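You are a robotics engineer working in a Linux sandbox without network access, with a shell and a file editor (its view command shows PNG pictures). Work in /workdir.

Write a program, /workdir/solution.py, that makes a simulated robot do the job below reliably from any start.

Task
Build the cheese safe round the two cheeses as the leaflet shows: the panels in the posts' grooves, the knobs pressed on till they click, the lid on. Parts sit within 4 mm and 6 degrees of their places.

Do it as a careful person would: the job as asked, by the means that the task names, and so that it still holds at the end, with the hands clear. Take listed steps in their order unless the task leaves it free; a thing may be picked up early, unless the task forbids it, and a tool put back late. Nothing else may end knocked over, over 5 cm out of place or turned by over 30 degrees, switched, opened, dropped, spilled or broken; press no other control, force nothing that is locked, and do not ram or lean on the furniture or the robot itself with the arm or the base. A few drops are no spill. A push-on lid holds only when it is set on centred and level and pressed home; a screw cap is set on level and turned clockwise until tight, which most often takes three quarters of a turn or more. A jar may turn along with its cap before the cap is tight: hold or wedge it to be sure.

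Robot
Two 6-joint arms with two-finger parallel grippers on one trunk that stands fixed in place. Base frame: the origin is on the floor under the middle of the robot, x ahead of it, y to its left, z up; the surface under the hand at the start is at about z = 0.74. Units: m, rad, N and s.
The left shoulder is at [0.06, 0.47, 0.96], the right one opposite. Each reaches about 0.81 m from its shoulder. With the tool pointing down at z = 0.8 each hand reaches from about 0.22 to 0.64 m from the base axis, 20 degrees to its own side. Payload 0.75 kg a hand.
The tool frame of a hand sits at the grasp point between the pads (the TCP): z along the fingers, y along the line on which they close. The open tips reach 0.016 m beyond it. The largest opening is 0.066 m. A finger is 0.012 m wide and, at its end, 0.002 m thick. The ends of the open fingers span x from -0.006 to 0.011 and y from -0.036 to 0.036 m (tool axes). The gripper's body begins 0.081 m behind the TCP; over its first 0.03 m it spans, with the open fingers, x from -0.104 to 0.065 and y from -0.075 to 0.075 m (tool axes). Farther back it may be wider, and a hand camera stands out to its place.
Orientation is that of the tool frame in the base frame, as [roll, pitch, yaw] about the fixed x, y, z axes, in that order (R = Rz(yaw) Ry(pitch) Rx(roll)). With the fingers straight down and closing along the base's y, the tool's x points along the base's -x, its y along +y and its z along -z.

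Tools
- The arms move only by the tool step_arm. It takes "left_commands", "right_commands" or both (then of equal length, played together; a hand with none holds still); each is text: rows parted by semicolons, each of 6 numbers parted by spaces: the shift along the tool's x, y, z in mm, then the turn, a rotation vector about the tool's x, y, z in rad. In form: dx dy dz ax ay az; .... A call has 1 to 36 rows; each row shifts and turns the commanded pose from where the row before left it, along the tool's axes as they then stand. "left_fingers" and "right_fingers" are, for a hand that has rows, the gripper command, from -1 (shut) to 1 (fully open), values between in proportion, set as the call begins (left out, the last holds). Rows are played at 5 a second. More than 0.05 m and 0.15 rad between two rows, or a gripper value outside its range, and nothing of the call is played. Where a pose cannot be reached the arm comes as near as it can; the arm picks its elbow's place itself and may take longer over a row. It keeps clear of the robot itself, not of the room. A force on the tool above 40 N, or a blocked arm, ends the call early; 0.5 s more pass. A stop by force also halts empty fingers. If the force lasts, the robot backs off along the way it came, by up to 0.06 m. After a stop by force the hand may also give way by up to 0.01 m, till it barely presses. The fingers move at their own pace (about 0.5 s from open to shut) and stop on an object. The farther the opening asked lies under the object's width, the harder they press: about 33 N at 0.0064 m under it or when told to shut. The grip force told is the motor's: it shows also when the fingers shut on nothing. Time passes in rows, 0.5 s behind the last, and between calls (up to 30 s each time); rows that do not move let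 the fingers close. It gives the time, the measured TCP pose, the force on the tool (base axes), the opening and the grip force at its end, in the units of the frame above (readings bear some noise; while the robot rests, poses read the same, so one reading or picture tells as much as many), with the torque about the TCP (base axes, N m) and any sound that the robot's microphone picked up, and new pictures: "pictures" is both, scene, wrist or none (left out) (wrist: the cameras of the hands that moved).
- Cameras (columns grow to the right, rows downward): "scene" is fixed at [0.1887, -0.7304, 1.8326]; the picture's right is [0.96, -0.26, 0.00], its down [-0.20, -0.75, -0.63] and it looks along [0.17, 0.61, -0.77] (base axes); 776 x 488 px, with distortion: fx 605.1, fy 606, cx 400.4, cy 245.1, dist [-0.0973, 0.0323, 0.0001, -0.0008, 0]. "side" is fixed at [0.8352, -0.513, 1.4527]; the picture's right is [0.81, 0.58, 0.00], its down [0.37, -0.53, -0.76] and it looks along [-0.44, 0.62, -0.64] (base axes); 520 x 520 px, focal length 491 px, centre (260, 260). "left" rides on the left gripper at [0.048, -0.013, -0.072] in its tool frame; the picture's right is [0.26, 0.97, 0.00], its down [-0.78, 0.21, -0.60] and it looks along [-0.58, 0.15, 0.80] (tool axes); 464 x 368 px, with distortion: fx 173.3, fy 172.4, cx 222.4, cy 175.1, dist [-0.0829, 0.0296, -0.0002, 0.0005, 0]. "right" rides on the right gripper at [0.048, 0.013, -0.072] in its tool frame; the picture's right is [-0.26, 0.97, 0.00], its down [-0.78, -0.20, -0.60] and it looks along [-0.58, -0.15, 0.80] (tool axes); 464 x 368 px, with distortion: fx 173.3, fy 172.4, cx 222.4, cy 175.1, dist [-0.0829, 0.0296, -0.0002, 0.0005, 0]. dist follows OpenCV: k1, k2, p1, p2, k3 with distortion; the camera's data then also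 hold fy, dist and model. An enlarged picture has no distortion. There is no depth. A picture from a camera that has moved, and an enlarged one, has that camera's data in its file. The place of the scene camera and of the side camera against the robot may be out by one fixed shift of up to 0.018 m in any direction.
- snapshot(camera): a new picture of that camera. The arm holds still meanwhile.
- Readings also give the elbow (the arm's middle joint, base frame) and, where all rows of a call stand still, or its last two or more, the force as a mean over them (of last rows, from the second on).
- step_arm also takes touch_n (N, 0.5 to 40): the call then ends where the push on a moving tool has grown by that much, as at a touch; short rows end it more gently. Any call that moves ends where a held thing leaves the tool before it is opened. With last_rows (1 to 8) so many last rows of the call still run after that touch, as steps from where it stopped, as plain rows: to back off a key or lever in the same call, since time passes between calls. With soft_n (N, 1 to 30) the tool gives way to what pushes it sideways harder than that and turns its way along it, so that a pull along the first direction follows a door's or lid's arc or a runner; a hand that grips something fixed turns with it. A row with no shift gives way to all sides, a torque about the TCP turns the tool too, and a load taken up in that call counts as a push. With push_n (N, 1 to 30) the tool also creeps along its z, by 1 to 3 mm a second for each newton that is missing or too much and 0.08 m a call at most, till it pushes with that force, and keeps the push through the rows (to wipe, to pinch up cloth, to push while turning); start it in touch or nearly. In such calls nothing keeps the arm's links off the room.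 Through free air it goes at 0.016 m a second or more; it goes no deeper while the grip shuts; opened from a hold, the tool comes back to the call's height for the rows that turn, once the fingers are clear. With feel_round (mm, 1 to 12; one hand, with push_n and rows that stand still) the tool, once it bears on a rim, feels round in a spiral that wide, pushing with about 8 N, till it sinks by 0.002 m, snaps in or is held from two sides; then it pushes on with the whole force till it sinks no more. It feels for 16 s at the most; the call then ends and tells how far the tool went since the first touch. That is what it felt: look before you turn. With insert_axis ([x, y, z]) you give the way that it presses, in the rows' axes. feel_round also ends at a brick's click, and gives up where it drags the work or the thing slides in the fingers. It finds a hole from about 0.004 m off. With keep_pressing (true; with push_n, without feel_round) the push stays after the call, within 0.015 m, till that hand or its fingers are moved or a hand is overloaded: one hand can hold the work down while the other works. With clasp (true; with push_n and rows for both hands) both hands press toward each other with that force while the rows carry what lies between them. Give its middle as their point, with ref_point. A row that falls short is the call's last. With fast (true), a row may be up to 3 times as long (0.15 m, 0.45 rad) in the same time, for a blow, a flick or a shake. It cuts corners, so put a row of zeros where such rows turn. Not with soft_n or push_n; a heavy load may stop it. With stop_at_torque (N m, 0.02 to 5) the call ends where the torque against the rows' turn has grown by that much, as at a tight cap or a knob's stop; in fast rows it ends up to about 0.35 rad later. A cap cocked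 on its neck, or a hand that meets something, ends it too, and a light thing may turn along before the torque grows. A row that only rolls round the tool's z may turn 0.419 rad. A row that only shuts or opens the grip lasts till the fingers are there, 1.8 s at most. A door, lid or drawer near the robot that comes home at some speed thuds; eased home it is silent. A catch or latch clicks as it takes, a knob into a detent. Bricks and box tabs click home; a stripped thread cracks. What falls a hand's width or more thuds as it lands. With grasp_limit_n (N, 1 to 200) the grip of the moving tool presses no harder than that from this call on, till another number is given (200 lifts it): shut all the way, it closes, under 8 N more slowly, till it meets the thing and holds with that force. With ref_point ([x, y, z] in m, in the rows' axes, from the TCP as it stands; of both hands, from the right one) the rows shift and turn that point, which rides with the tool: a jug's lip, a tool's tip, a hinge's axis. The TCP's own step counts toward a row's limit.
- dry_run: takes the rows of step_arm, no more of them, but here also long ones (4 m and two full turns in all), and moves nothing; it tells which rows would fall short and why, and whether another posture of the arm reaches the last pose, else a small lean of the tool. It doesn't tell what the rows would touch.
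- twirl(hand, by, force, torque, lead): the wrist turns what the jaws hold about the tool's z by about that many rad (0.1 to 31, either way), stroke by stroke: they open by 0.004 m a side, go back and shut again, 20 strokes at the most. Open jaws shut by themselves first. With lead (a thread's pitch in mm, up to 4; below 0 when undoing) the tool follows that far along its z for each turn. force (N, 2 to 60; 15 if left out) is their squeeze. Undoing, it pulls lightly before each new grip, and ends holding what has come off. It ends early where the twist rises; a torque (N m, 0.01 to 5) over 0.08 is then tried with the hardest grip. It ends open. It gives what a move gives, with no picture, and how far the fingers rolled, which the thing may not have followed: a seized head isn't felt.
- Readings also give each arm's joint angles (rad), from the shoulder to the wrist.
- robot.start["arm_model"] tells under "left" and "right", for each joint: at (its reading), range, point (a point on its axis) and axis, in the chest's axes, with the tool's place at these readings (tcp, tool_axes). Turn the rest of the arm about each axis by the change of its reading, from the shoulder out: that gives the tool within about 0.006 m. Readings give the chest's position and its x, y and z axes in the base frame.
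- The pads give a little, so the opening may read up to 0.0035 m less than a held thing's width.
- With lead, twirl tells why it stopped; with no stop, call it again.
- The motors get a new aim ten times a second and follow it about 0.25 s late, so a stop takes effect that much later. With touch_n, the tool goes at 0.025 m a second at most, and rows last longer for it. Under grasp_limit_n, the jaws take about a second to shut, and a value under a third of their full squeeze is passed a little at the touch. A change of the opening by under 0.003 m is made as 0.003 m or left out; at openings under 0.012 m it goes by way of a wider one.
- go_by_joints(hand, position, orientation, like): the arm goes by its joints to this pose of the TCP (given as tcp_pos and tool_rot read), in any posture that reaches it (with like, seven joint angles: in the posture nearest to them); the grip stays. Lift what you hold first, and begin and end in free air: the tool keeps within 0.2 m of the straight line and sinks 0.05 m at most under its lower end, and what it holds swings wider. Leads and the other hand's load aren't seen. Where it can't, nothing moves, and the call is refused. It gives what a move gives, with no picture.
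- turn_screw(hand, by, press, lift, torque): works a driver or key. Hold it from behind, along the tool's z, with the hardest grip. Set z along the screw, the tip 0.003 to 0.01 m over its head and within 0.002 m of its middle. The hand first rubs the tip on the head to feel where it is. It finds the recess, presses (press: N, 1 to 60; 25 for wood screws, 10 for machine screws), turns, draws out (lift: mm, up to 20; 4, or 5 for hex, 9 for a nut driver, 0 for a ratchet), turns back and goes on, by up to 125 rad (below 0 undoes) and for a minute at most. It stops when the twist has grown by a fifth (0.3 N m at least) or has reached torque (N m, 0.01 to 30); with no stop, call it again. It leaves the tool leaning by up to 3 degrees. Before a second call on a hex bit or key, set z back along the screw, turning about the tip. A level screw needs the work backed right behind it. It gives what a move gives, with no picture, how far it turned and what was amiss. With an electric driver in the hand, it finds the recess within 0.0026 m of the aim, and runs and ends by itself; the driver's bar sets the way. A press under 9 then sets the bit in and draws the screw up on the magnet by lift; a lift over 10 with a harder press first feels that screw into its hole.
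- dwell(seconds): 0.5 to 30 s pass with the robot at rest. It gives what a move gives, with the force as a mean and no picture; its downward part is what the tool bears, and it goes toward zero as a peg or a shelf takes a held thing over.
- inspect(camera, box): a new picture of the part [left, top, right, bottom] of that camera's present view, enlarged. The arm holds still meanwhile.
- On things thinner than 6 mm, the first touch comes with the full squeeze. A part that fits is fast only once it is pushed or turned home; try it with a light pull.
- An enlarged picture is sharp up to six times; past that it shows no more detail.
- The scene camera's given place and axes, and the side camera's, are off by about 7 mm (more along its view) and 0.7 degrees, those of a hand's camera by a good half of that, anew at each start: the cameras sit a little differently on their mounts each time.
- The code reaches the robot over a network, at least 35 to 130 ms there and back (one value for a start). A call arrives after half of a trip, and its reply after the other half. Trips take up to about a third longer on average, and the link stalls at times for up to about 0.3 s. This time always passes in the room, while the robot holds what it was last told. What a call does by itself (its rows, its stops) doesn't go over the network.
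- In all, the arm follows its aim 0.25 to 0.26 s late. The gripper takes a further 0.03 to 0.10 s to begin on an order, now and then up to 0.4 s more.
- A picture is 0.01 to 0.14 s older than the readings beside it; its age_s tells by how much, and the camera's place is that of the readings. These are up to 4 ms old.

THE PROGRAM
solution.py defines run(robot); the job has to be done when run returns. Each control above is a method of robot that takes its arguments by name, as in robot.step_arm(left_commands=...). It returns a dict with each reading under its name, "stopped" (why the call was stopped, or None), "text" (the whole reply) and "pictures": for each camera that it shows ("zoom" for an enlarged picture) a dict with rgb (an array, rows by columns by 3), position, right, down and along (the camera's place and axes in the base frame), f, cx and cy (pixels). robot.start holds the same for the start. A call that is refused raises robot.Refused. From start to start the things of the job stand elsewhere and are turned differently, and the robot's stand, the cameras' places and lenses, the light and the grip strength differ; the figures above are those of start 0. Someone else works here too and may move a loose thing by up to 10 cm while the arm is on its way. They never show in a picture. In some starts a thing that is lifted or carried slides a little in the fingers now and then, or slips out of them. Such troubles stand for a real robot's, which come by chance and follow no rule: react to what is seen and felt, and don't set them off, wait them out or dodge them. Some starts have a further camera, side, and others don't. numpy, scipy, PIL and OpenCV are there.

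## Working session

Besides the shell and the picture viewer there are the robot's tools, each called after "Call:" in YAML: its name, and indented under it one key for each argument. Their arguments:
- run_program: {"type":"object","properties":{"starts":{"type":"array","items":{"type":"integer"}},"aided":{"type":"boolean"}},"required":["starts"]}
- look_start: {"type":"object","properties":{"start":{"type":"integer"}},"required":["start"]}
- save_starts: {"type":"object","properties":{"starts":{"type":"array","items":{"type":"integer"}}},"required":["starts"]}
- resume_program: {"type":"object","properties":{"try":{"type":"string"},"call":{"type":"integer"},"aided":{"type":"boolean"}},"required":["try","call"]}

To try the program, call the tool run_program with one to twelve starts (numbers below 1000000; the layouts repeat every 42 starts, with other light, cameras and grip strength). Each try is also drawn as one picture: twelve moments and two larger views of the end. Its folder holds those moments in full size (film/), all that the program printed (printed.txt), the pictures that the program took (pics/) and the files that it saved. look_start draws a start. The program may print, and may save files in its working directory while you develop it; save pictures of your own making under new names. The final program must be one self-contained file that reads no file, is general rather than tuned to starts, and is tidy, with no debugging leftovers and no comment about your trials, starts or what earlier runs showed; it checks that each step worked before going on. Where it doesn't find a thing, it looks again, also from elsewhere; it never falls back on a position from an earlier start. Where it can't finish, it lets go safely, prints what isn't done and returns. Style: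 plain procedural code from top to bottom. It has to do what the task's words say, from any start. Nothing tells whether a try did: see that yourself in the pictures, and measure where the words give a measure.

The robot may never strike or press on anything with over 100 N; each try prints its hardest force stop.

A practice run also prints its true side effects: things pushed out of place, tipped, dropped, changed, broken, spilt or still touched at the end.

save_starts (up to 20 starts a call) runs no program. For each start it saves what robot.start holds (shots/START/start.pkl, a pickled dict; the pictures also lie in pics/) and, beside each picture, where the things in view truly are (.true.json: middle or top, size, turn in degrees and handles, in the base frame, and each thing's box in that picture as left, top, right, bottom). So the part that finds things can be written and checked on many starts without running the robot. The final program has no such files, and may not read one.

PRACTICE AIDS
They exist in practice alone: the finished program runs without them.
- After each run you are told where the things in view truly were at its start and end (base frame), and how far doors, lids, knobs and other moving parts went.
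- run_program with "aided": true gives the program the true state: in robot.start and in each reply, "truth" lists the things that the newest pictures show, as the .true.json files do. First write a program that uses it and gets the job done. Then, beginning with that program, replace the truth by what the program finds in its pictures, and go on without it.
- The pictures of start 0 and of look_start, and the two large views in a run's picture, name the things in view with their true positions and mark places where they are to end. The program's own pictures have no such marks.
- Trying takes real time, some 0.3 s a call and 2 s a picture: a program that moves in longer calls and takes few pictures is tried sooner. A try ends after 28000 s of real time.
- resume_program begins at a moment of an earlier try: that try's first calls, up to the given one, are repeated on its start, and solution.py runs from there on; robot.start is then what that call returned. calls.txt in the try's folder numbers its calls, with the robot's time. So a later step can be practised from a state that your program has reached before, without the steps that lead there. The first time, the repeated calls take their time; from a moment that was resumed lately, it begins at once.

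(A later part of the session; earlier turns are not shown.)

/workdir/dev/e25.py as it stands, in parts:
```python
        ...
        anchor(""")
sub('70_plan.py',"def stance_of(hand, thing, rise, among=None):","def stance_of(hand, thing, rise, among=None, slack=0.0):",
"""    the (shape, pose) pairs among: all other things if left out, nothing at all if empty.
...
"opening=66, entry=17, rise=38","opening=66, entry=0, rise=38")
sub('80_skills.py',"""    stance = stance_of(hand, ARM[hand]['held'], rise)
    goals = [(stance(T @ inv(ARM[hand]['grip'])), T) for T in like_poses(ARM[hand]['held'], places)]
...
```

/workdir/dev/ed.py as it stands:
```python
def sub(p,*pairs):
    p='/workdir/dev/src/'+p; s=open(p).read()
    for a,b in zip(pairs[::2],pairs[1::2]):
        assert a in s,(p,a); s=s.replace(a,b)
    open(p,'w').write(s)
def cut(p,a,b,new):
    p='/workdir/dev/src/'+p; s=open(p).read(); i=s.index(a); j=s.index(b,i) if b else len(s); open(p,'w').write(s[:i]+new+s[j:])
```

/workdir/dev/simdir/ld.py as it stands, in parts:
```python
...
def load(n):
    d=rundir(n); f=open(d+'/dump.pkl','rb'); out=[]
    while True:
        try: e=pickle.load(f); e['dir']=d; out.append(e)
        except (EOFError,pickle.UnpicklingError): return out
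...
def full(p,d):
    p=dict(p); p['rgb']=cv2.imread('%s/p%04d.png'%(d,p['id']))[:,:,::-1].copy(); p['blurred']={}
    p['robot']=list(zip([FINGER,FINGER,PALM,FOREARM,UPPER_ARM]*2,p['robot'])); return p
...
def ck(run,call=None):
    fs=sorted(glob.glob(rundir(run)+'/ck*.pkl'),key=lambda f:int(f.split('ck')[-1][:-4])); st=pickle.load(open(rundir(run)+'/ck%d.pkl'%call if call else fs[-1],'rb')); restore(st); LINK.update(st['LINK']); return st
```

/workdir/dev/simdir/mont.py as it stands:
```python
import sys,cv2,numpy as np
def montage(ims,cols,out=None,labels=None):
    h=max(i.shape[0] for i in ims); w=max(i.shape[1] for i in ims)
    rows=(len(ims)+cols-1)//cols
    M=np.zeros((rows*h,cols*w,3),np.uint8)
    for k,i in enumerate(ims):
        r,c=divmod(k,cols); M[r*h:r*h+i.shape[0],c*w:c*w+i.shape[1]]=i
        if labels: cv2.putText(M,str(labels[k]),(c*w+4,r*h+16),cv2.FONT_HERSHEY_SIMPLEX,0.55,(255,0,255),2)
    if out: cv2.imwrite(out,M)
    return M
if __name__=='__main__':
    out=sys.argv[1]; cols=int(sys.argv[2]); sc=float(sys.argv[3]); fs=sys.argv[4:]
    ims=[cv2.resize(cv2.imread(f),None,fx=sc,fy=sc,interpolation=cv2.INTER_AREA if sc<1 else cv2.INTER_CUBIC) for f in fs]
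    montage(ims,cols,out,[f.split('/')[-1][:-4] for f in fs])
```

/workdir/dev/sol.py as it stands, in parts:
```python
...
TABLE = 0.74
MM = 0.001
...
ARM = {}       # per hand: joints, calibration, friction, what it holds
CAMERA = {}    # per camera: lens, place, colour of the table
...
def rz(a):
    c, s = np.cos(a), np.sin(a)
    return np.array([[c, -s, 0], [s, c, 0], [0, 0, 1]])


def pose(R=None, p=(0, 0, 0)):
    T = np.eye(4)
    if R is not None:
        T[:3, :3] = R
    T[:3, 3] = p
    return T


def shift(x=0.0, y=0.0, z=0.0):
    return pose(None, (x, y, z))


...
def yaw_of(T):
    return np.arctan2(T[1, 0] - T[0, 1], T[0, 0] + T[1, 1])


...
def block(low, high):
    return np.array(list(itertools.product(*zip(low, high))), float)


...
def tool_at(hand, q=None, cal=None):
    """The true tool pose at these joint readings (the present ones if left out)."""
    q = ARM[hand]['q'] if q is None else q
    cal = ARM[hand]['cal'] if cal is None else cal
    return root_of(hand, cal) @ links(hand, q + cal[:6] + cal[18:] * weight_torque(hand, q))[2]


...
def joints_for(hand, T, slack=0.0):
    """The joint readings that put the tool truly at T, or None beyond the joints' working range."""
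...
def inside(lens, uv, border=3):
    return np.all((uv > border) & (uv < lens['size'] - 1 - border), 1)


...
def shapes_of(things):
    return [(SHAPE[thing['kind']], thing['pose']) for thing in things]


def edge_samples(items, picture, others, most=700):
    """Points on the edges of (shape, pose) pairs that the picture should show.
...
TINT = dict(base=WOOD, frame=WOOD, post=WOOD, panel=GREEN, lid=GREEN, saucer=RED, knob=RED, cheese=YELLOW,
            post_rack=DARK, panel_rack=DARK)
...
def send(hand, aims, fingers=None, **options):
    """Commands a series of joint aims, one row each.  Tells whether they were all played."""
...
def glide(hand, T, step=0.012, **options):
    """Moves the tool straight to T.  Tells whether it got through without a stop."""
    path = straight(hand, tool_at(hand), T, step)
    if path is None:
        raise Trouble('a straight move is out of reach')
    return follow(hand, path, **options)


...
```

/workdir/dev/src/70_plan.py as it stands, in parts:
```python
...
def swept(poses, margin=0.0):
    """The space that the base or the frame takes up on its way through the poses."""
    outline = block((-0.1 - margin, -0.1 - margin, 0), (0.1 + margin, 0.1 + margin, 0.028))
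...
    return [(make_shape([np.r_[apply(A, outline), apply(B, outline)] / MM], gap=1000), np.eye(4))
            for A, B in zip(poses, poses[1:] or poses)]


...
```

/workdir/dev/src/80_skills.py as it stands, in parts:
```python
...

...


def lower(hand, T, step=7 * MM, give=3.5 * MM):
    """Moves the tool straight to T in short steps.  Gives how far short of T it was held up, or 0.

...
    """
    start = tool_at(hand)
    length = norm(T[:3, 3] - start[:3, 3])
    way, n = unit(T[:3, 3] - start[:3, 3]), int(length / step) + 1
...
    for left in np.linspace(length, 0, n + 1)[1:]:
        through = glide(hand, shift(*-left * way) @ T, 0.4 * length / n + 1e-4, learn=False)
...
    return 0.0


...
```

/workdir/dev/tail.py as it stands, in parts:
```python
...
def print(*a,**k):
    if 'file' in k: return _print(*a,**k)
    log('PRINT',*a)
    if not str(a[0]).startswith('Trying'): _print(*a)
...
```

```bash
cd /workdir/dev && python - <<'E'
from ed import *
sub('70_plan.py',"""    outline = block((-0.1 - margin, -0.1 - margin, 0), (0.1 + margin, 0.1 + margin, 0.028))
""","""    outline = block((-0.1 - margin, -0.1 - margin, 0), (0.1 + margin, 0.1 + margin, 0.028))
    poses = [pose(rz(yaw_of(T)), (*T[:2, 3], TABLE)) for T in poses]
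""")
sub('80_skills.py','''def lower(hand, T, step=7 * MM, give=3.5 * MM):
    """Moves the tool straight to T in short steps.  Gives how far short of T it was held up, or 0."""
''','''def wiggle(hand):
    """Moves the tool's aim round in small level circles, keeping its push.  Tells whether it got through."""
    aim = ARM[hand]['aim']
    angles = np.arange(1, 17) * np.pi / 4
    ring = [joints_for(hand, shift(r * np.cos(a), r * np.sin(a)) @ tool_at(hand, aim), 0.1)
            for r, a in zip(np.minimum(angles, 4) * MM, angles)]
    return send(hand, [q for q in ring if q is not None] + [aim] * 2)


def lower(hand, T, step=7 * MM, give=3.5 * MM):
    """Moves the tool straight to T in short steps.  Gives how far short of T it was held up, or 0.

    A held thing that sticks is wiggled.
    """
''','''    for left in np.linspace(length, 0, n + 1)[1:]:
        through = glide(hand, shift(*-left * way) @ T, 0.4 * length / n + 1e-4, learn=False)
        short = (T[:3, 3] - tool_at(hand)[:3, 3]) @ way
        if not through or short > left + give:
            return max(short, 1e-4)
''','''    short = lambda: (T[:3, 3] - tool_at(hand)[:3, 3]) @ way
    for left in np.linspace(length, 0, n + 1)[1:]:
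        through = glide(hand, shift(*-left * way) @ T, 0.4 * length / n + 1e-4, learn=False)
        if through and short() > left + give and left > 0 and ARM[hand]['held']:
            through = wiggle(hand)
        if not through or short() > left + give:
            return max(short(), 1e-4)
''')
E
cat src/45_search.py src/40_vision.py
```

```text
# ---------------------------------------------------------------- searching by colour

CELL = 2.5 * MM
WHOLE_TABLE = (0.18, -0.62, 0.84, 0.88)
TINT = dict(base=WOOD, frame=WOOD, post=WOOD, panel=GREEN, lid=GREEN, saucer=RED, knob=RED, cheese=YELLOW,
            post_rack=DARK, panel_rack=DARK)


def around(point, reach):
    return point[0] - reach, point[1] - reach, point[0] + reach, point[1] + reach


def free_of_robot(picture):
    """A coarse mask (one cell for 8 pixels each way) of where the arms do not stand in the picture."""
    if 'free' not in picture:
        lens = picture['lens']
        u, v = np.meshgrid(np.arange(4.0, lens['size'][0] + 8, 8), np.arange(4.0, lens['size'][1] + 8, 8))
        xy = (np.c_[u.ravel(), v.ravel()] - lens['centre']) / lens['f']
        xy = cv2.undistortPoints(xy[:, None], np.eye(3), lens['dist'])[:, 0]
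        far = apply(picture['pose'], 2 * np.c_[xy, np.ones(len(xy))])
        picture['free'] = ~hidden(far, picture['pose'][:3, 3], solids(picture['robot'])).reshape(u.shape)
    return picture['free']


def layer(pictures, tint, z, area, known):
    """For a level grid at height z: from -1 where some view sees past it to 1 where all views show the colour.

    Pixels that show one of the known things are left out.
    """
    x, y = np.meshgrid(np.arange(area[0], area[2], CELL), np.arange(area[1], area[3], CELL))
    points = np.c_[x.ravel(), y.ravel(), np.full(x.size, z)]
    yes, no = np.zeros(x.size), np.zeros(x.size)
    for picture in pictures:
        uv = pixels(picture['lens'], apply(inv(picture['pose']), points))
        seen = np.flatnonzero(inside(picture['lens'], uv, 0))
        u, v = np.round(uv[seen]).astype(int).T
        open_to_view = np.ones(picture['rgb'].shape[:2], np.uint8)
        for shape, T in shapes_of(known):
            outline = pixels(picture['lens'], apply(inv(picture['pose']) @ T, shape['corners'] * 1.12))
            if np.abs(outline).max() < 3000:
                cv2.fillConvexPoly(open_to_view, cv2.convexHull(np.round(outline).astype(np.int32)), 0)
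        c = colours(picture)[v, u] * (free_of_robot(picture)[v // 8, u // 8] * open_to_view[v, u])[:, None]
        yes[seen] += c[:, tint]
        no[seen] += 3 * c[:, BARE] + 0.6 * (c[:, :BARE].max(1) - c[:, tint])
    return ((yes - no) / (yes + no + 0.5)).reshape(x.shape).astype(np.float32)


def stencil(items, z):
    """A cut through shapes that stand round the origin: positive within them, negative on a rim outside."""
    planes, balls = solids(items)
    n = int(max(norm(apply(T, shape['corners'])[:, :2]).max() for shape, T in items) / CELL) + 6
    x, y = np.meshgrid(*[np.arange(-n, n + 1) * CELL] * 2)
    points = np.stack([x, y, np.full(x.shape, z), np.ones(x.shape)], 2)
    distance = np.min([(points @ faces.T).max(2) for faces in planes], 0)
    within = distance < 0.5 * MM
    gap = cv2.distanceTransform((~within).astype(np.uint8), cv2.DIST_L2, 3) * CELL
    rim = (gap > 4 * MM) & (gap < 12 * MM)
    return (within / within.sum() - rim / rim.sum()).astype(np.float32)


def search(cuts, pictures, area, yaws, count=1, apart=0.03, known=()):
    """Where shapes fit the colours best, as (score up to 1, level pose) pairs.

    cuts: (colour, height, stencil) triples; the pose carries the stencils' origin to the place found.
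    """
    pad = max(len(cut) for _, _, cut in cuts) // 2
    wide = np.array(area) + np.array([-1, -1, 1, 1]) * pad * CELL
    layers = [layer(pictures, tint, z, wide, known) for tint, z, _ in cuts]
    scores = []
    for yaw in yaws:
        total = 0
        for image, (_, _, cut) in zip(layers, cuts):
            turn = cv2.getRotationMatrix2D((len(cut) // 2, len(cut) // 2), -np.degrees(yaw), 1)
            total = total + cv2.filter2D(image, -1, cv2.warpAffine(cut, turn, cut.shape))
        scores.append(total[pad:-pad, pad:-pad] / (2 * len(cuts)))
    best, which, found = np.max(scores, 0), np.argmax(scores, 0), []
    for _ in range(count):
        j, i = np.unravel_index(best.argmax(), best.shape)
        found.append((float(best[j, i]), pose(rz(yaws[which[j, i]]), (area[0] + i * CELL, area[1] + j * CELL, 0))))
        cv2.circle(best, (int(i), int(j)), int(apart / CELL), -1, -1)
    return found


def cuts_of(things, origin=np.eye(4)):
    """Colour cuts through each kind among the things, with the given level pose as their origin."""
    cuts = []
    for kind in sorted({thing['kind'] for thing in things}):
        items = [(shape, inv(origin) @ T) for shape, T in shapes_of([t for t in things if t['kind'] == kind])]
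        heights = apply(items[0][1], items[0][0]['corners'])[:, 2]
        shares = dict(base=[0.2], lid=[0.3], saucer=[0.15], post=[0.45, 0.75], panel=[0.92, 0.97]).get(kind, [0.5])
        for z in heights.min() + np.ptp(heights) * np.array(shares):
            cuts.append((TINT[kind], z, stencil(items, z)))
    return cuts
# ---------------------------------------------------------------- pictures

def lens_of(picture):
    return dict(f=np.array([picture['f'], picture.get('fy', picture['f'])]), dist=picture.get('dist'),
                centre=np.array([picture['cx'], picture['cy']]), size=np.array(picture['rgb'].shape[1::-1]))


def place_of(picture):
    axes = np.array([picture['right'], picture['down'], picture['along']]).T
    return pose(Rotation.from_matrix(axes).as_matrix(), picture['position'])


def pixels(lens, points):
    """Pixels of points given in the camera's frame; far outside the picture for those out of sight."""
    xy = points[:, :2] / np.maximum(points[:, 2:], 1e-4)
    if lens['dist'] is not None:
        k1, k2, p1, p2, _ = lens['dist']
        x, y = np.clip(xy, -3, 3).T
        r2 = x * x + y * y
        g = 1 + k1 * r2 + k2 * r2 * r2
        xy = np.c_[x * g + 2 * p1 * x * y + p2 * (r2 + 2 * x * x), y * g + p1 * (r2 + 2 * y * y) + 2 * p2 * x * y]
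    return np.where(points[:, 2:] > 0.005, np.clip(xy * lens['f'] + lens['centre'], -1e4, 1e4), -1e4)


def inside(lens, uv, border=3):
    return np.all((uv > border) & (uv < lens['size'] - 1 - border), 1)


def camera_pose(name, q=None):
    return tool_at(name, q) @ eye_of(name) if name in HANDS else CAMERA[name]['pose']


def take_picture(name, points=None, border=8):
    """A picture from a camera: its whole view, or enlarged round the points (None if they are out of sight)."""
    if points is None:
        picture = LINK['robot'].snapshot(camera=name)['pictures'][name]
    else:
        lens = CAMERA[name]['lens']
        uv = pixels(lens, apply(inv(camera_pose(name)), points))
        uv = uv[inside(lens, uv, -20)]
        if len(uv) < 3:
            return None
        low, high = uv.min(0) - border, uv.max(0) + border
        half = np.maximum((high - low) / 2, lens['size'] / 12)
        low, high = np.maximum((low + high) / 2 - half, 0), np.minimum((low + high) / 2 + half, lens['size'])
        picture = LINK['robot'].inspect(camera=name, box=[int(v) for v in (*low, *high)])['pictures']['zoom']
    return dict(name=name, rgb=picture['rgb'], lens=lens_of(picture), pose=camera_pose(name), blurred={},
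                q=ARM[name]['q'] if name in HANDS else None, robot=arm_shapes('left') + arm_shapes('right'))


def note_table_colour(picture):
    """The table's colour in a camera's whole view is its white for all later pictures."""
    spots = np.array([(x, y, TABLE) for x in np.arange(0.3, 0.68, 0.01) for y in np.arange(-0.4, 0.7, 0.01)])
    uv = pixels(picture['lens'], apply(inv(picture['pose']), spots))
    u, v = uv[inside(picture['lens'], uv)].astype(int).T
    rgb = picture['rgb'][v, u] + 2.0
    pale = (rgb.min(1) > 0.6 * rgb.max(1)) & (rgb.max(1) > 70)
    CAMERA[picture['name']]['white'] = np.median(rgb[pale], 0) if pale.sum() > 50 else np.array([160.0, 150, 135])


def colours(picture):
    """How much each pixel looks like wood, yellow, red, green, dark and the bare table."""
    if 'colours' not in picture:
        rgb = (cv2.GaussianBlur(picture['rgb'].astype(np.float32), (0, 0), 0.7) + 2) / CAMERA[picture['name']]['white']
        r, g, b = np.moveaxis(rgb, 2, 0)
        hue = np.degrees(np.arctan2(0.866 * (g - b), r - (g + b) / 2))
        hue = np.where(hue < -90, hue + 360, hue)
        value = rgb.max(2)
        strength = 1 - rgb.min(2) / value
        band = lambda *edges: np.interp(hue, edges, (0, 1, 1, 0))
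        vivid = np.interp(strength, (0.25, 0.42), (0, 1)) * np.interp(value, (0.08, 0.16), (0, 1))
        green = np.interp(strength, (0.14, 0.28), (0, 1)) * np.interp(value, (0.05, 0.1), (0, 1)) * band(80, 110, 185, 205)
        pale = (1 - vivid) * (1 - green)
        lit = np.interp(value, (0.36, 0.56), (0, 1))
        picture['colours'] = np.dstack([vivid * band(12, 21, 45, 54), vivid * band(26, 34, 65, 75),
                                        vivid * band(-25, -12, 17, 25), green, pale * (1 - lit), pale * lit]).astype(np.float32)
    return picture['colours']


def lit(picture):
    """Where the picture has light enough to show edges."""
    if 'lit' not in picture:
        value = (cv2.blur(picture['rgb'], (4, 4)) / CAMERA[picture['name']]['white']).max(2)
        picture['lit'] = cv2.dilate(value, np.ones((17, 17), np.uint8)) > 0.22
    return picture['lit']


def blurred(picture, level):
    """The picture with shadows evened out and colour stressed, blurred for a search at this level."""
    if level not in picture['blurred']:
        root = np.sqrt(cv2.GaussianBlur(picture['rgb'].astype(np.float32), (0, 0), 0.7 * 2 ** level) + 4)
        picture['blurred'][level] = 2 * root - root.mean(2, keepdims=True)
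    return picture['blurred'][level]


# ---------------------------------------------------------------- fitting edge models

def shapes_of(things):
    return [(SHAPE[thing['kind']], thing['pose']) for thing in things]


def edge_samples(items, picture, others, most=700):
    """Points on the edges of (shape, pose) pairs that the picture should show.

    Gives the points, their pixels, the edge normals in the picture (pointing into the shape) and their colours.
    """
    lens, view, eye = picture['lens'], inv(picture['pose']), picture['pose'][:3, 3]
    E = np.concatenate([np.concatenate([apply(T, s['edges'][:, :2]), s['edges'][:, 2:] @ T[:3, :3].T], 1) for s, T in items])
    tint = np.concatenate([shape['tint'] for shape, _ in items])
    facing = (E[:, 2:] * unit(eye - E[:, :2].mean(1))[:, None]).sum(2)
    shown = (facing.prod(1) < 0) | np.concatenate([shape['sharp'] for shape, _ in items]) & (facing.min(1) > 0)
    E, tint = E[shown], tint[shown]
    length = norm(unit(E[:, 0] - eye) - unit(E[:, 1] - eye)) * lens['f'][0]
    total = np.r_[0, np.cumsum(length)]
    at = np.arange(0.5, total[-1], max(np.clip(total[-1] / 40, 1, 3), total[-1] / (4 * most)))
    k = np.searchsorted(total, at) - 1
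    X = E[k, 0] + (E[k, 1] - E[k, 0]) * ((at - total[k]) / length[k])[:, None]
    uv = pixels(lens, apply(view, X))
    keep = np.flatnonzero(inside(lens, uv))
    keep = keep[lit(picture)[uv[keep, 1].astype(int), uv[keep, 0].astype(int)]]
    keep = keep[~hidden(X[keep], eye, solids(items + others + picture['robot']))]
    keep = keep[::len(keep) // most + 1]
    X, k = X[keep], k[keep]
    uv = pixels(lens, apply(view, X))
    normal = unit(pixels(lens, apply(view, X + 1e-4 * unit(E[k, 1] - E[k, 0]))) - uv)[:, ::-1] * (1, -1)
    inward = pixels(lens, apply(view, X - 1e-4 * (E[k, 2] + E[k, 3]))) - uv
    return X, uv, normal * np.where((normal * inward).sum(1) < 0, -1, 1)[:, None], tint[k]


def tint_at(picture, uv, tint):
    u, v = np.moveaxis(np.clip(np.round(uv), 0, picture['lens']['size'] - 1).astype(int), -1, 0)
    return colours(picture)[v, u, tint] + 0.8 * (tint == DARK) * colours(picture)[v, u, BARE]


def edge_candidates(picture, uv, normal, tint, sigma):
    """The strongest picture edges along each normal, within 3 sigma: their offsets (pixels) and weights."""
    level = int(max(0, np.ceil(np.log2(sigma / 3))))
    step = 0.5 * 2 ** level
    n = int(3 * sigma / step) + 6
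    offsets = np.arange(-n, n + 1) * step
    profile = 0
    for aside in (-3 * step, 0, 3 * step):
        g = (uv[:, None] + normal[:, None] * offsets[:, None] + aside * normal[:, None, ::-1] * (1, -1)).astype(np.float32)
        profile = profile + cv2.remap(blurred(picture, level), g[..., 0], g[..., 1], cv2.INTER_LINEAR,
                                      borderMode=cv2.BORDER_REPLICATE) / 3
    slope = norm(profile[:, 2:] - profile[:, :-2])
    before, here, after = slope[:, :-2], slope[:, 1:-1], slope[:, 2:]
    peaks = np.where((here > before) & (here >= after) & (here > 0.15), here, 0)
    best = np.argsort(-peaks, 1)[:, :5]
    before, peaks, after = (np.take_along_axis(a, best, 1) for a in (before, peaks, after))
    found = offsets[2:-2][best] + (peaks > 0) * 0.5 * step * (before - after) / np.minimum(before - 2 * peaks + after, -1e-6)
    own = tint_at(picture, uv[:, None] + normal[:, None] * (found + 1 + 2 * step)[..., None], tint[:, None])
    return found, np.minimum(peaks, 1) * (0.25 + 0.75 * own)


def edge_equations(items, frame, offset, picture, slip, others, width):
    """What a picture says about a body's motion in frame and about the picture's own slip, linearised.

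    Gives the derivatives, the offsets of the candidate edges, their weights, and how well the colour agrees.
    """
    X, uv, normal, tint = edge_samples(items, picture, others)
    if len(X) < 12:
        return None
    seen = apply(inv(picture['pose']), X)
    scale = picture['lens']['f'][0] / seen[:, 2:]
    uv = uv + slip * scale
    sigma = max(0.8, width * MM * np.median(scale))
    found, weight = edge_candidates(picture, uv, normal, tint, sigma)
    push = (np.c_[normal, -(normal * seen[:, :2]).sum(1) / seen[:, 2]] * scale) @ picture['pose'][:3, :3].T @ frame[:3, :3]
    J = np.c_[push, np.cross(apply(inv(frame), X) - offset, push), normal * scale]
    return J / sigma, found / sigma, weight, tint_at(picture, uv + 2 * normal, tint)


def fit_bodies(bodies, pictures, others, widths, gauge=None):
    """Moves bodies till their edges lie on those in the pictures, searching the given widths (mm) one by one.

    A body is a list of (shape, pose) pairs, a frame, and how far it may be off along and about that frame's axes.
    Pictures from other cameras than gauge may be off by a slip of their own.  Gives for each body its motion, the
    share of its edge points that were matched (match is the worst over the level directions), the share that has
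    the right colour, and the spread of the motion.
    """
    slips = np.repeat([1e-6 if gauge in (None, picture['name']) else 1.5 * MM for picture in pictures], 2)
    prior = np.diag(np.concatenate([spread for _, _, spread in bodies] + [slips]) ** -2.0)
    x, first = np.zeros(len(prior)), 6 * len(bodies)
    motions = lambda: [frame @ twist(x[6 * b:6 * b + 6]) @ inv(frame) for b, (_, frame, _) in enumerate(bodies)]
    for width in widths:
        moved = [[(shape, motion @ T) for shape, T in body[0]] for body, motion in zip(bodies, motions())]
        parts = [(np.zeros((0, len(x))), np.zeros((0, 5)), np.zeros((0, 5)), np.zeros(0), np.zeros(0), np.zeros(0))]
        for b, i in itertools.product(range(len(bodies)), range(len(pictures))):
            columns = np.r_[6 * b:6 * b + 6, first + 2 * i:first + 2 * i + 2]
            rest = list(others) + [item for items in moved[:b] + moved[b + 1:] for item in items]
            part = edge_equations(moved[b], bodies[b][1], x[columns[:3]], pictures[i], x[columns[6:]], rest, width)
            if part:
                n = len(part[0])
                parts.append((part[0] @ np.eye(len(x))[columns], *part[1:], np.full(n, b), np.full(n, min(1 / 6, 15 / n))))
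        J, found, weight, own, body, trust = (np.concatenate(a) for a in zip(*parts))
        step = np.zeros(len(x))
        for _ in range(6):
            w = weight * np.exp(-0.5 * (found - (J @ step)[:, None]) ** 2)
            w /= w.sum(1, keepdims=True) + 0.08
            info = J.T @ (J * (trust * w.sum(1))[:, None]) + prior
            step = np.linalg.solve(info, J.T @ (trust * (w * found).sum(1)) - prior @ x)
        x += step
    results = []
    for b, motion in enumerate(motions()):
        level, block = J[body == b, 6 * b:6 * b + 2], slice(6 * b, 6 * b + 6)
        matched = np.linalg.solve(level.T @ level + np.eye(2), level.T @ (level * w.sum(1)[body == b, None]))
        results.append(dict(motion=motion, match=np.linalg.eigvals(matched).real.min(), count=len(level),
                            share=w[body == b].sum() / max(1, len(level)),
                            colour=own[body == b].sum() / max(1, len(level)), spread=inv(info)[block, block]))
    return results


def fit_edges(items, pictures, frame, spread, others=(), widths=(4, 2.5, 1.5, 1, 0.6, 0.4, 0.3), gauge=None):
    return fit_bodies([(items, frame, spread)], pictures, others, widths, gauge)[0]
```

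```bash
cd /workdir/dev && cat src/00_head.py src/10_geometry.py; sed -n 60,199p src/20_shapes.py; grep -n "def gaze" -A22 src/60_calibrate.py; grep -n "def set_up" -A22 src/60_calibrate.py
```

```text
"""Builds the cheese safe as its leaflet shows.

The arms are first calibrated against the base, as the hand cameras see it.  The parts are found by colour and
measured by fitting edge models to the pictures.  The base is slid to where the arms reach all of it.  Then each
part is picked, measured in the hand, set in and checked: saucers, cheeses, posts, panels, frame, knobs and lid.
"""
import functools
import itertools

import cv2
import numpy as np
from numpy.linalg import inv
from scipy.optimize import least_squares
from scipy.spatial import ConvexHull
from scipy.spatial.transform import Rotation

TABLE = 0.74
MM = 0.001
HANDS = ('left', 'right')
OTHER = {'left': 'right', 'right': 'left'}

LINK = {}      # the robot and its last reply
ARM = {}       # per hand: joints, calibration, friction, what it holds
CAMERA = {}    # per camera: lens, place, colour of the table
THINGS = []    # everything that is known on the table
ROOM = {}      # fixed obstacles


class Trouble(Exception):
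    """A step did not work as planned."""
# ---------------------------------------------------------------- geometry

def rx(a):
    c, s = np.cos(a), np.sin(a)
    return np.array([[1, 0, 0], [0, c, -s], [0, s, c]])


def ry(a):
    c, s = np.cos(a), np.sin(a)
    return np.array([[c, 0, s], [0, 1, 0], [-s, 0, c]])


def rz(a):
    c, s = np.cos(a), np.sin(a)
    return np.array([[c, -s, 0], [s, c, 0], [0, 0, 1]])


def pose(R=None, p=(0, 0, 0)):
    T = np.eye(4)
    if R is not None:
        T[:3, :3] = R
    T[:3, 3] = p
    return T


def shift(x=0.0, y=0.0, z=0.0):
    return pose(None, (x, y, z))


def apply(T, X):
    return X @ T[:3, :3].T + T[:3, 3]


def twist(x):
    """The pose with shift x[:3] and rotation vector x[3:]."""
    return pose(cv2.Rodrigues(np.array(x[3:], float))[0], x[:3])


def untwist(T):
    return np.r_[T[:3, 3], Rotation.from_matrix(T[:3, :3]).as_rotvec()]


def between(A, B, share):
    return A @ twist(untwist(inv(A) @ B) * share)


def yaw_of(T):
    return np.arctan2(T[1, 0] - T[0, 1], T[0, 0] + T[1, 1])


def lean_of(T):
    return np.arccos(np.clip(T[2, 2], -1, 1))


def norm(v):
    return np.linalg.norm(v, axis=-1)


def unit(v):
    return v / np.maximum(norm(v), 1e-12)[..., None]


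def downward(point, yaw=0.0, tilt=0.0):
    """Tool pose with the fingers down, closing level; tilt leans them towards the heading yaw."""
    return pose(rz(yaw) @ ry(np.pi - tilt), point)
        for a, b, c in corners[hull.simplices]:
            n = int(min(max(norm(a - b), norm(b - c), norm(c - a)) / gap, 24)) + 1
            points += [(i * a + j * b + (n - i - j) * c) / n for i in range(n + 1) for j in range(n + 1 - i)]
    points = np.array(points)
    points = points[np.argsort(-norm(points - points.mean(0)), kind='stable')]
    points = points[np.unique(np.round(points / gap), axis=0, return_index=True)[1]]
    edges = np.concatenate([e for _, e in skins] + [np.zeros((0, 4, 3))])
    tint = np.array([tint for tint, e in skins for _ in e], int)
    return dict(planes=np.array(planes) * (1, 1, 1, MM), balls=np.array(balls) * MM, points=points * MM,
                corners=np.concatenate(hulls) * MM, edges=edges * np.array([MM, MM, 1, 1])[:, None],
                tint=tint, sharp=((edges[:, 2] * edges[:, 3]).sum(1) < 0.85) & (tint != smooth))


def base_shape():
    wall = lambda z: np.concatenate(fourfold([[(76.7, -69.7, z), (76.7, 69.7, z), (69.7, 69.7, z)]]))
    wood = [loft([square(100.1, 1), square(100.1, 27.8)]), loft([wall(27.8), wall(10)], 1)]
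    wood += fourfold([loft([square(9, 27.8, (85, 85)), square(7.4, 26, (85, 85))], 1)[:4]])
    rings = [lathe([(35.2, 10.2), (35.2, 13.3), (31.9, 13.3), (31.9, 10.2)], (a, a), -1, -1) for a in (31, -31)]
    hulls = [block((-100, -100, 0), (100, 100, 10))]
    hulls += fourfold([block((76.5, -70, 0), (100, 70, 28)), block((69.5, 69.5, 0), (100, 100, 28))])
    return make_shape(hulls, [(WOOD, e) for e in wood] + [(GREEN, e) for e in rings], 14, GREEN)


def frame_shape():
    wood = [loft([square(100, 0), square(100, 12)]), loft([square(70, 12), square(70, 0)], 1, -1)]
    wood += fourfold([loft([square(6.8, 12, (85, 85)), square(4.8, 10, (85, 85))], 1)[:4]])
    return make_shape(fourfold([block((70, -100, 0), (100, 100, 12))]), [(WOOD, e) for e in wood], 14)


def post_shape():
    """Its origin is at the shoulder; the grooves face +x and +y."""
    section = lambda g, z: np.array([(x, y, z) for x, y in (
        (13, -13), (13, -g), (6, -g), (6, g), (13, g), (13, 13),
        (g, 13), (g, 6), (-g, 6), (-g, 13), (-13, 13), (-13, -13))], float)
    peg = [(4, 116), (4, 136), (1, 139)]
    wood = [loft([section(3.6, 0), section(3.6, 112), section(5.5, 116)]),
            loft([square(7, -17), square(7, 0)]), lathe(peg, first=1)]
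    hulls = [block((-13, -13, 0), (6, 6, 116)), block((-7, -7, -17), (7, 7, 0)), drums(peg)[0]]
    hulls += [np.array([(i * x, j * y, z) for g, z in ((3.6, 0), (3.6, 112), (5.5, 116))
                        for x in (g, 13) for y in (g, 13)]) for i, j in ((1, 1), (1, -1), (-1, 1))]
    return make_shape(hulls, [(WOOD, e) for e in wood])


def panel_shape():
    """It stands on its lower edge, along x."""
    outline = lambda t: np.array([(x, z, t) for x, z in (
        (76, 0.2), (78.1, 2.5), (78.1, 112.5), (76, 114.8), (-76, 114.8), (-78.1, 112.5), (-78.1, 2.5), (-76, 0.2))])
    window = loft([square(60.4, t, (0, 57.5), 39.5) for t in (2.8, -2.8)], 1, -1)[:8]
    upright = rx(np.pi / 2).T
    green = np.concatenate([loft([outline(-2.8), outline(2.8)]), window]) @ upright
    return make_shape([np.r_[outline(-2.8), outline(2.8)] @ upright], [(GREEN, green)], 12)


def lid_shape():
    handle = [(10, 14.5), (10, 24), (12.2, 31.8), (9.7, 36), (2, 37)]
    green = [loft([square(68.5, 0), square(68.5, 8)]), loft([square(73.6, 8), square(73.6, 14.5)])]
    hulls = [block((-68.5, -68.5, 0), (68.5, 68.5, 8)), block((-73.6, -73.6, 8), (73.6, 73.6, 14.5))]
    return make_shape(hulls + drums(handle[:4]), [(GREEN, e) for e in green] + [(WOOD, lathe(handle, first=1))], 12)


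def saucer_shape():
    rim = [(33 + 1.9 * np.cos(a), 18.4 + 1.9 * np.sin(a)) for a in np.radians(np.arange(-15, 166, 30))]
    profile = [(29.7, 0), (29.7, 4)] + rim + [(27, 4.5)]
    wall = [(29.5, 0), (34.8, 19.5), (31.4, 19.5), (26, 0)]
    hulls = [np.array([(r * np.cos(a), r * np.sin(a), z) for r, z in wall for a in (k * np.pi / 8, (k + 1) * np.pi / 8)])
             for k in range(16)]
    return make_shape(hulls + drums([(30, 0), (30, 4)]), [(RED, lathe(profile))])


def round_shape(tint, profile):
    return make_shape(drums(profile), [(tint, lathe(profile))], 6, tint)


def rack_shape(half_x, half_y, slots, slot_x, slot_y):
    edges = [loft([square(half_x, 0, half_y=half_y), square(half_x, 22, half_y=half_y)])]
    edges += [loft([square(slot_x, z, at, slot_y) for z in (22, 5)], 1)[:4] for at in slots]
    return make_shape([block((-half_x, -half_y, 0), (half_x, half_y, 22))], [(DARK, e) for e in edges], 20)


POST_SLOTS = [(x, 0) for x in (-84, -28, 28, 84)]
PANEL_SLOTS = [(0, y) for y in (-63, -21, 21, 63)]
SHAPE = dict(
    base=base_shape(), frame=frame_shape(), post=post_shape(), panel=panel_shape(), lid=lid_shape(),
    saucer=saucer_shape(), post_rack=rack_shape(110, 25, POST_SLOTS, 7.5, 7.5),
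    panel_rack=rack_shape(90, 78, PANEL_SLOTS, 79, 3.3),
    cheese=round_shape(YELLOW, [(21.3, 0), (23.6, 3.8), (24.3, 20), (24.2, 37), (21.7, 42.5), (18.8, 43.8)]),
    knob=round_shape(RED, [(8.2, 0), (11, 15.3), (10.2, 20), (6, 22)]))

# The arm's own shapes: a finger is drawn for the +y side with its pad at y = 0.
FINGER = make_shape([
    np.r_[block((-3, 0, 16), (8, 2.5, 16)), block((-6, 0, 0), (11, 10, 0)), block((-26, 4, -50), (28, 29, -50))],
    np.r_[block((-26, 4, -50), (28, 29, -50)), block((-26, 4, -100), (28, 43, -70))]], gap=5)
PALM = make_shape([block((-40, -62, -110), (32, 62, -70)), block((-45, -35, -225), (32, 35, -110)),
                   block((-113, -24, -143), (-45, 24, -94)), block((32, -27, -95), (64, 27, -66))], gap=16)
FOREARM = make_shape([block((-30, -35, -20), (30, 35, 320))], gap=30)
UPPER_ARM = make_shape([block((-30, -45, -30), (80, 45, 320))], gap=30)


def solids(items):
    """The solids of (shape, pose) pairs in the base frame: their face planes and their enclosing balls."""
    planes, balls = [np.zeros((0, FACES, 4))], [np.zeros((0, 4))]
    for shape, T in items:
        normal = shape['planes'][..., :3] @ T[:3, :3].T
        planes.append(np.dstack([normal, shape['planes'][..., 3] - normal @ T[:3, 3]]))
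        balls.append(np.c_[apply(T, shape['balls'][:, :3]), shape['balls'][:, 3]])
    return np.concatenate(planes), np.concatenate(balls)


def distances(points, scene, limit=0.03):
    """Each point's distance (at most limit) from the solids; below zero inside one."""
    planes, balls = scene
    near = norm(np.clip(balls[:, :3], points.min(0), points.max(0)) - balls[:, :3]) < balls[:, 3] + limit
    planes, balls = planes[near], balls[near]
    apart = (balls[:, :3] ** 2).sum(1)[:, None] - 2 * balls[:, :3] @ points.T + (points ** 2).sum(1)
    out = np.full(len(points), limit)
    for faces, beyond in zip(planes, np.sqrt(np.abs(apart)) - balls[:, 3:]):
        close = beyond < out
        out[close] = np.clip((faces[:, :3] @ points[close].T + faces[:, 3:]).max(0), beyond[close], out[close])
    return out


def clearance(points, scene, limit=0.03):
    return distances(points, scene, limit).min()


def hidden(points, eye, scene):
    """Which points the solids hide from the eye."""
    planes, balls = scene
    outside = (planes @ np.r_[eye, 1]).max(1) > 0
    planes, balls = planes[outside], balls[outside]
    ray, to_ball = unit(points - eye), balls[:, :3] - eye
    along = ray @ to_ball.T
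    i, k = np.nonzero(((to_ball ** 2).sum(1) - along ** 2 < balls[:, 3] ** 2)
                      & (along - balls[:, 3] < norm(points - eye)[:, None]))
    at_point = (planes[k] @ np.c_[points[i], np.ones(len(i))][..., None])[..., 0] + 0.4 * MM
    at_eye = (planes @ np.r_[eye, 1])[k] + 0.4 * MM
    cut = at_point / np.where(at_point == at_eye, 1e-9, at_point - at_eye)
    enter = np.where(at_point > 0, np.where(at_eye > 0, 2, cut), 0).max(1, initial=0)
    leave = np.where((at_point <= 0) & (at_eye > 0), cut, 1).min(1, initial=1)
    return np.bincount(i[enter < leave], minlength=len(points)) > 0
29:def gaze(eye, target, hand, roll, aside=0.0, ahead=0.14):
30-    """A tool pose with its camera at eye and the target in the part of the picture that the fingers leave free."""
31-    view = unit(target - eye)
32-    across = unit(np.cross(view, rz(roll)[:, 0]))
33-    R = np.array([np.cross(across, view), across, view]).T @ rz(np.pi) @ rx(aside) @ ry(ahead)
34-    return pose(R, eye - R @ eye_of(hand)[:3, 3])
35-
36-
37-def rough_places(wide, base):
38-    """Where the base at its known pose may appear in a whole view, if the camera is turned a little on its mount."""
39-    cuts, eye, turn = cuts_of([new_thing('base')]), wide['pose'][:3, 3], np.eye(4)
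40-    free_of_robot(wide)
41-    for reach in (0.09, 0.04, 0.02):
42-        yaws = yaw_of(base) + np.linspace(-2.2, 2.2, 7) * max(reach, 0.04)
43-        place = search(cuts, [dict(wide, pose=inv(turn) @ wide['pose'])], around(base[:3, 3], reach), yaws)[0][1]
44-        known, found = unit(base[:3, 3] - eye), unit(place[:3, 3] + (0, 0, TABLE) - eye)
45-        step = np.cross(known, found)
46-        step += known * (yaw_of(inv(base) @ place) - step[2]) * known[2]
47-        turn = turn @ shift(*eye) @ twist(np.r_[0, 0, 0, step]) @ shift(*-eye)
48-    return [turn @ base, base]
49-
50-
51-def fit_base(picture, starts, widths):
7:def set_up(robot):
8-    """Notes the start readings and the cameras, and brings both arms to known commands, clear of the table."""
9-    for state in (LINK, ARM, CAMERA, THINGS, ROOM):
10-        state.clear()
11-    LINK.update(robot=robot, heard='', site=None)
12-    for hand in HANDS:
13-        ARM[hand] = dict(cal=np.zeros(24), lag=np.zeros((2, 6)), held=None, grip=None)
14-    take_readings(robot.start)
15-    for name, picture in robot.start['pictures'].items():
16-        CAMERA[name] = dict(lens=lens_of(picture), pose=place_of(picture))
17-    for hand in HANDS:
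18-        CAMERA[hand]['mount'] = inv(links(hand, ARM[hand]['q'])[2]) @ CAMERA[hand].pop('pose')
19-    ROOM.update(table=box_shape((0.2, -1, 0), (1.2, 1.2, TABLE)), stand=box_shape((-0.5, -1, 0), (0.18, 1, 0.85)),
20-                unknown=box_shape((0.2, -1, 0), (1.2, 1.2, TABLE + 0.19)), leaflet=box_shape((0.76, -0.3, 0), (1.2, 0.7, 1.3)))
21-    for hand in HANDS:
22-        T = tool_at(hand)
23-        ARM[hand].update(command=T, aim=ARM[hand]['q'])
24-        anchor(hand, joints_for(hand, shift(z=max(0.0, 1.04 - T[2, 3])) @ T, 0.2))
25-    for hand in HANDS:
26-        travel(hand, PARK[hand], OPENING)
27-
28-
29-def gaze(eye, target, hand, roll, aside=0.0, ahead=0.14):
```

```bash
cd /workdir/dev && cat > t53.py <<'E'
from ld import *
# hue of wood and cheese pixels
for run in ('018_start1','018_start3','018_start6','018_start8'):
    D=load(run); ck(run); H={'cheese':[], 'post':[], 'base':[],'saucer':[],'knob':[]}
    for e in [e for e in D if e['tag']=='pic' and e['things']][::9]:
        p=full(e['pic'],e['dir']); th=e['things']
        rgb=(cv2.GaussianBlur(p['rgb'].astype(np.float32),(0,0),0.7)+2)/CAMERA[p['name']]['white']; r,g,b=np.moveaxis(rgb,2,0)
        hue=np.degrees(np.arctan2(0.866*(g-b),r-(g+b)/2))
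        for t in th:
            if t['kind'] in H:
                X,uv,n,tint=edge_samples(shapes_of([t]),p,shapes_of([s for s in th if s is not t]),200)
                uv=(uv+3*n)[tint==TINT[t['kind']]]; uv=uv[inside(p['lens'],uv)].astype(int)
                H[t['kind']]+=list(hue[uv[:,1],uv[:,0]])
    print(run,{k:np.percentile(v,[10,25,50,75,90]).round(0).tolist() for k,v in H.items()})
E
python t53.py; cat src/30_arm.py | sed -n 60,118p
```

```text
018_start1 {'cheese': [21.0, 33.0, 37.0, 43.0, 48.0], 'post': [19.0, 28.0, 31.0, 35.0, 39.0], 'base': [20.0, 29.0, 33.0, 36.0, 39.0], 'saucer': [6.0, 11.0, 14.0, 16.0, 20.0], 'knob': [1.0, 3.0, 4.0, 5.0, 8.0]}
018_start3 {'cheese': [24.0, 33.0, 37.0, 45.0, 49.0], 'post': [24.0, 28.0, 31.0, 35.0, 39.0], 'base': [20.0, 28.0, 32.0, 35.0, 40.0], 'saucer': [6.0, 11.0, 14.0, 16.0, 23.0], 'knob': [1.0, 2.0, 4.0, 5.0, 10.0]}
018_start6 {'cheese': [20.0, 32.0, 36.0, 42.0, 45.0], 'post': [25.0, 28.0, 32.0, 35.0, 38.0], 'base': [21.0, 29.0, 32.0, 36.0, 40.0], 'saucer': [5.0, 11.0, 14.0, 15.0, 21.0], 'knob': [-0.0, 2.0, 3.0, 4.0, 8.0]}
018_start8 {'cheese': [27.0, 34.0, 37.0, 43.0, 47.0], 'post': [25.0, 28.0, 31.0, 34.0, 37.0], 'base': [25.0, 30.0, 32.0, 35.0, 39.0], 'saucer': [6.0, 11.0, 14.0, 16.0, 28.0], 'knob': [1.0, 3.0, 4.0, 5.0, 8.0]}

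def root_of(hand, cal):
    return pose(None, SHOULDER[hand]) @ twist(cal[12:18]) @ pose(None, -SHOULDER[hand])


def tool_at(hand, q=None, cal=None):
    """The true tool pose at these joint readings (the present ones if left out)."""
    q = ARM[hand]['q'] if q is None else q
    cal = ARM[hand]['cal'] if cal is None else cal
    return root_of(hand, cal) @ links(hand, q + cal[:6] + cal[18:] * weight_torque(hand, q))[2]


def eye_of(hand, cal=None):
    """The hand camera's pose in the tool frame."""
    return CAMERA[hand]['mount'] @ twist((ARM[hand]['cal'] if cal is None else cal)[6:12])


def joints_for(hand, T, slack=0.0):
    """The joint readings that put the tool truly at T, or None beyond the joints' working range."""
    cal = ARM[hand]['cal']
    q = ideal_joints(hand, inv(root_of(hand, cal)) @ T)
    if q is None:
        return None
    q = q - cal[:6]
    q = q - cal[18:] * weight_torque(hand, q)
    return q if np.all(q > JOINT_LOW - slack) and np.all(q < JOINT_HIGH + slack) else None


def finger_shapes(T, width):
    mirror = pose(np.diag([1.0, -1.0, 1.0]))
    return [(FINGER, T @ shift(y=width / 2)), (FINGER, T @ mirror @ shift(y=width / 2))]


def arm_shapes(hand):
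    arm, T = ARM[hand], tool_at(hand)
    upper, fore, _ = links(hand, arm['q'])
    return finger_shapes(T, arm['width']) + [(PALM, T), (FOREARM, fore), (UPPER_ARM, upper)]


def read_tool(reply, hand):
    return pose(Rotation.from_euler('xyz', reply[hand + '_tool_rot']).as_matrix(), reply[hand + '_tcp_pos'])


def take_readings(reply):
    """Notes a reply.  The coarse joint readings are refined with the tool pose; held things move along."""
    LINK['reply'] = reply
    LINK['heard'] += str(reply.get('heard', ''))
    for hand in HANDS:
        q = np.delete(np.array(reply[hand + '_joint angles'], float), 2)
        points, axes, tool = joint_axes(hand, q)
        seen = read_tool(reply, hand)
        miss = np.r_[seen[:3, 3] - tool[:3, 3], untwist(seen @ inv(tool))[3:]]
        noise = np.repeat([0.15 * MM, 0.001], 3)
        J = np.c_[np.cross(axes, tool[:3, 3] - points), axes].T / noise[:, None]
        q += np.linalg.solve(J.T @ J + np.eye(6) / 0.0006 ** 2, J.T @ (miss / noise))
        ARM[hand].update(q=q, width=reply[hand + '_gripper_width'])
        if ARM[hand]['held']:
            ARM[hand]['held']['pose'] = tool_at(hand) @ ARM[hand]['grip']
    return reply
```

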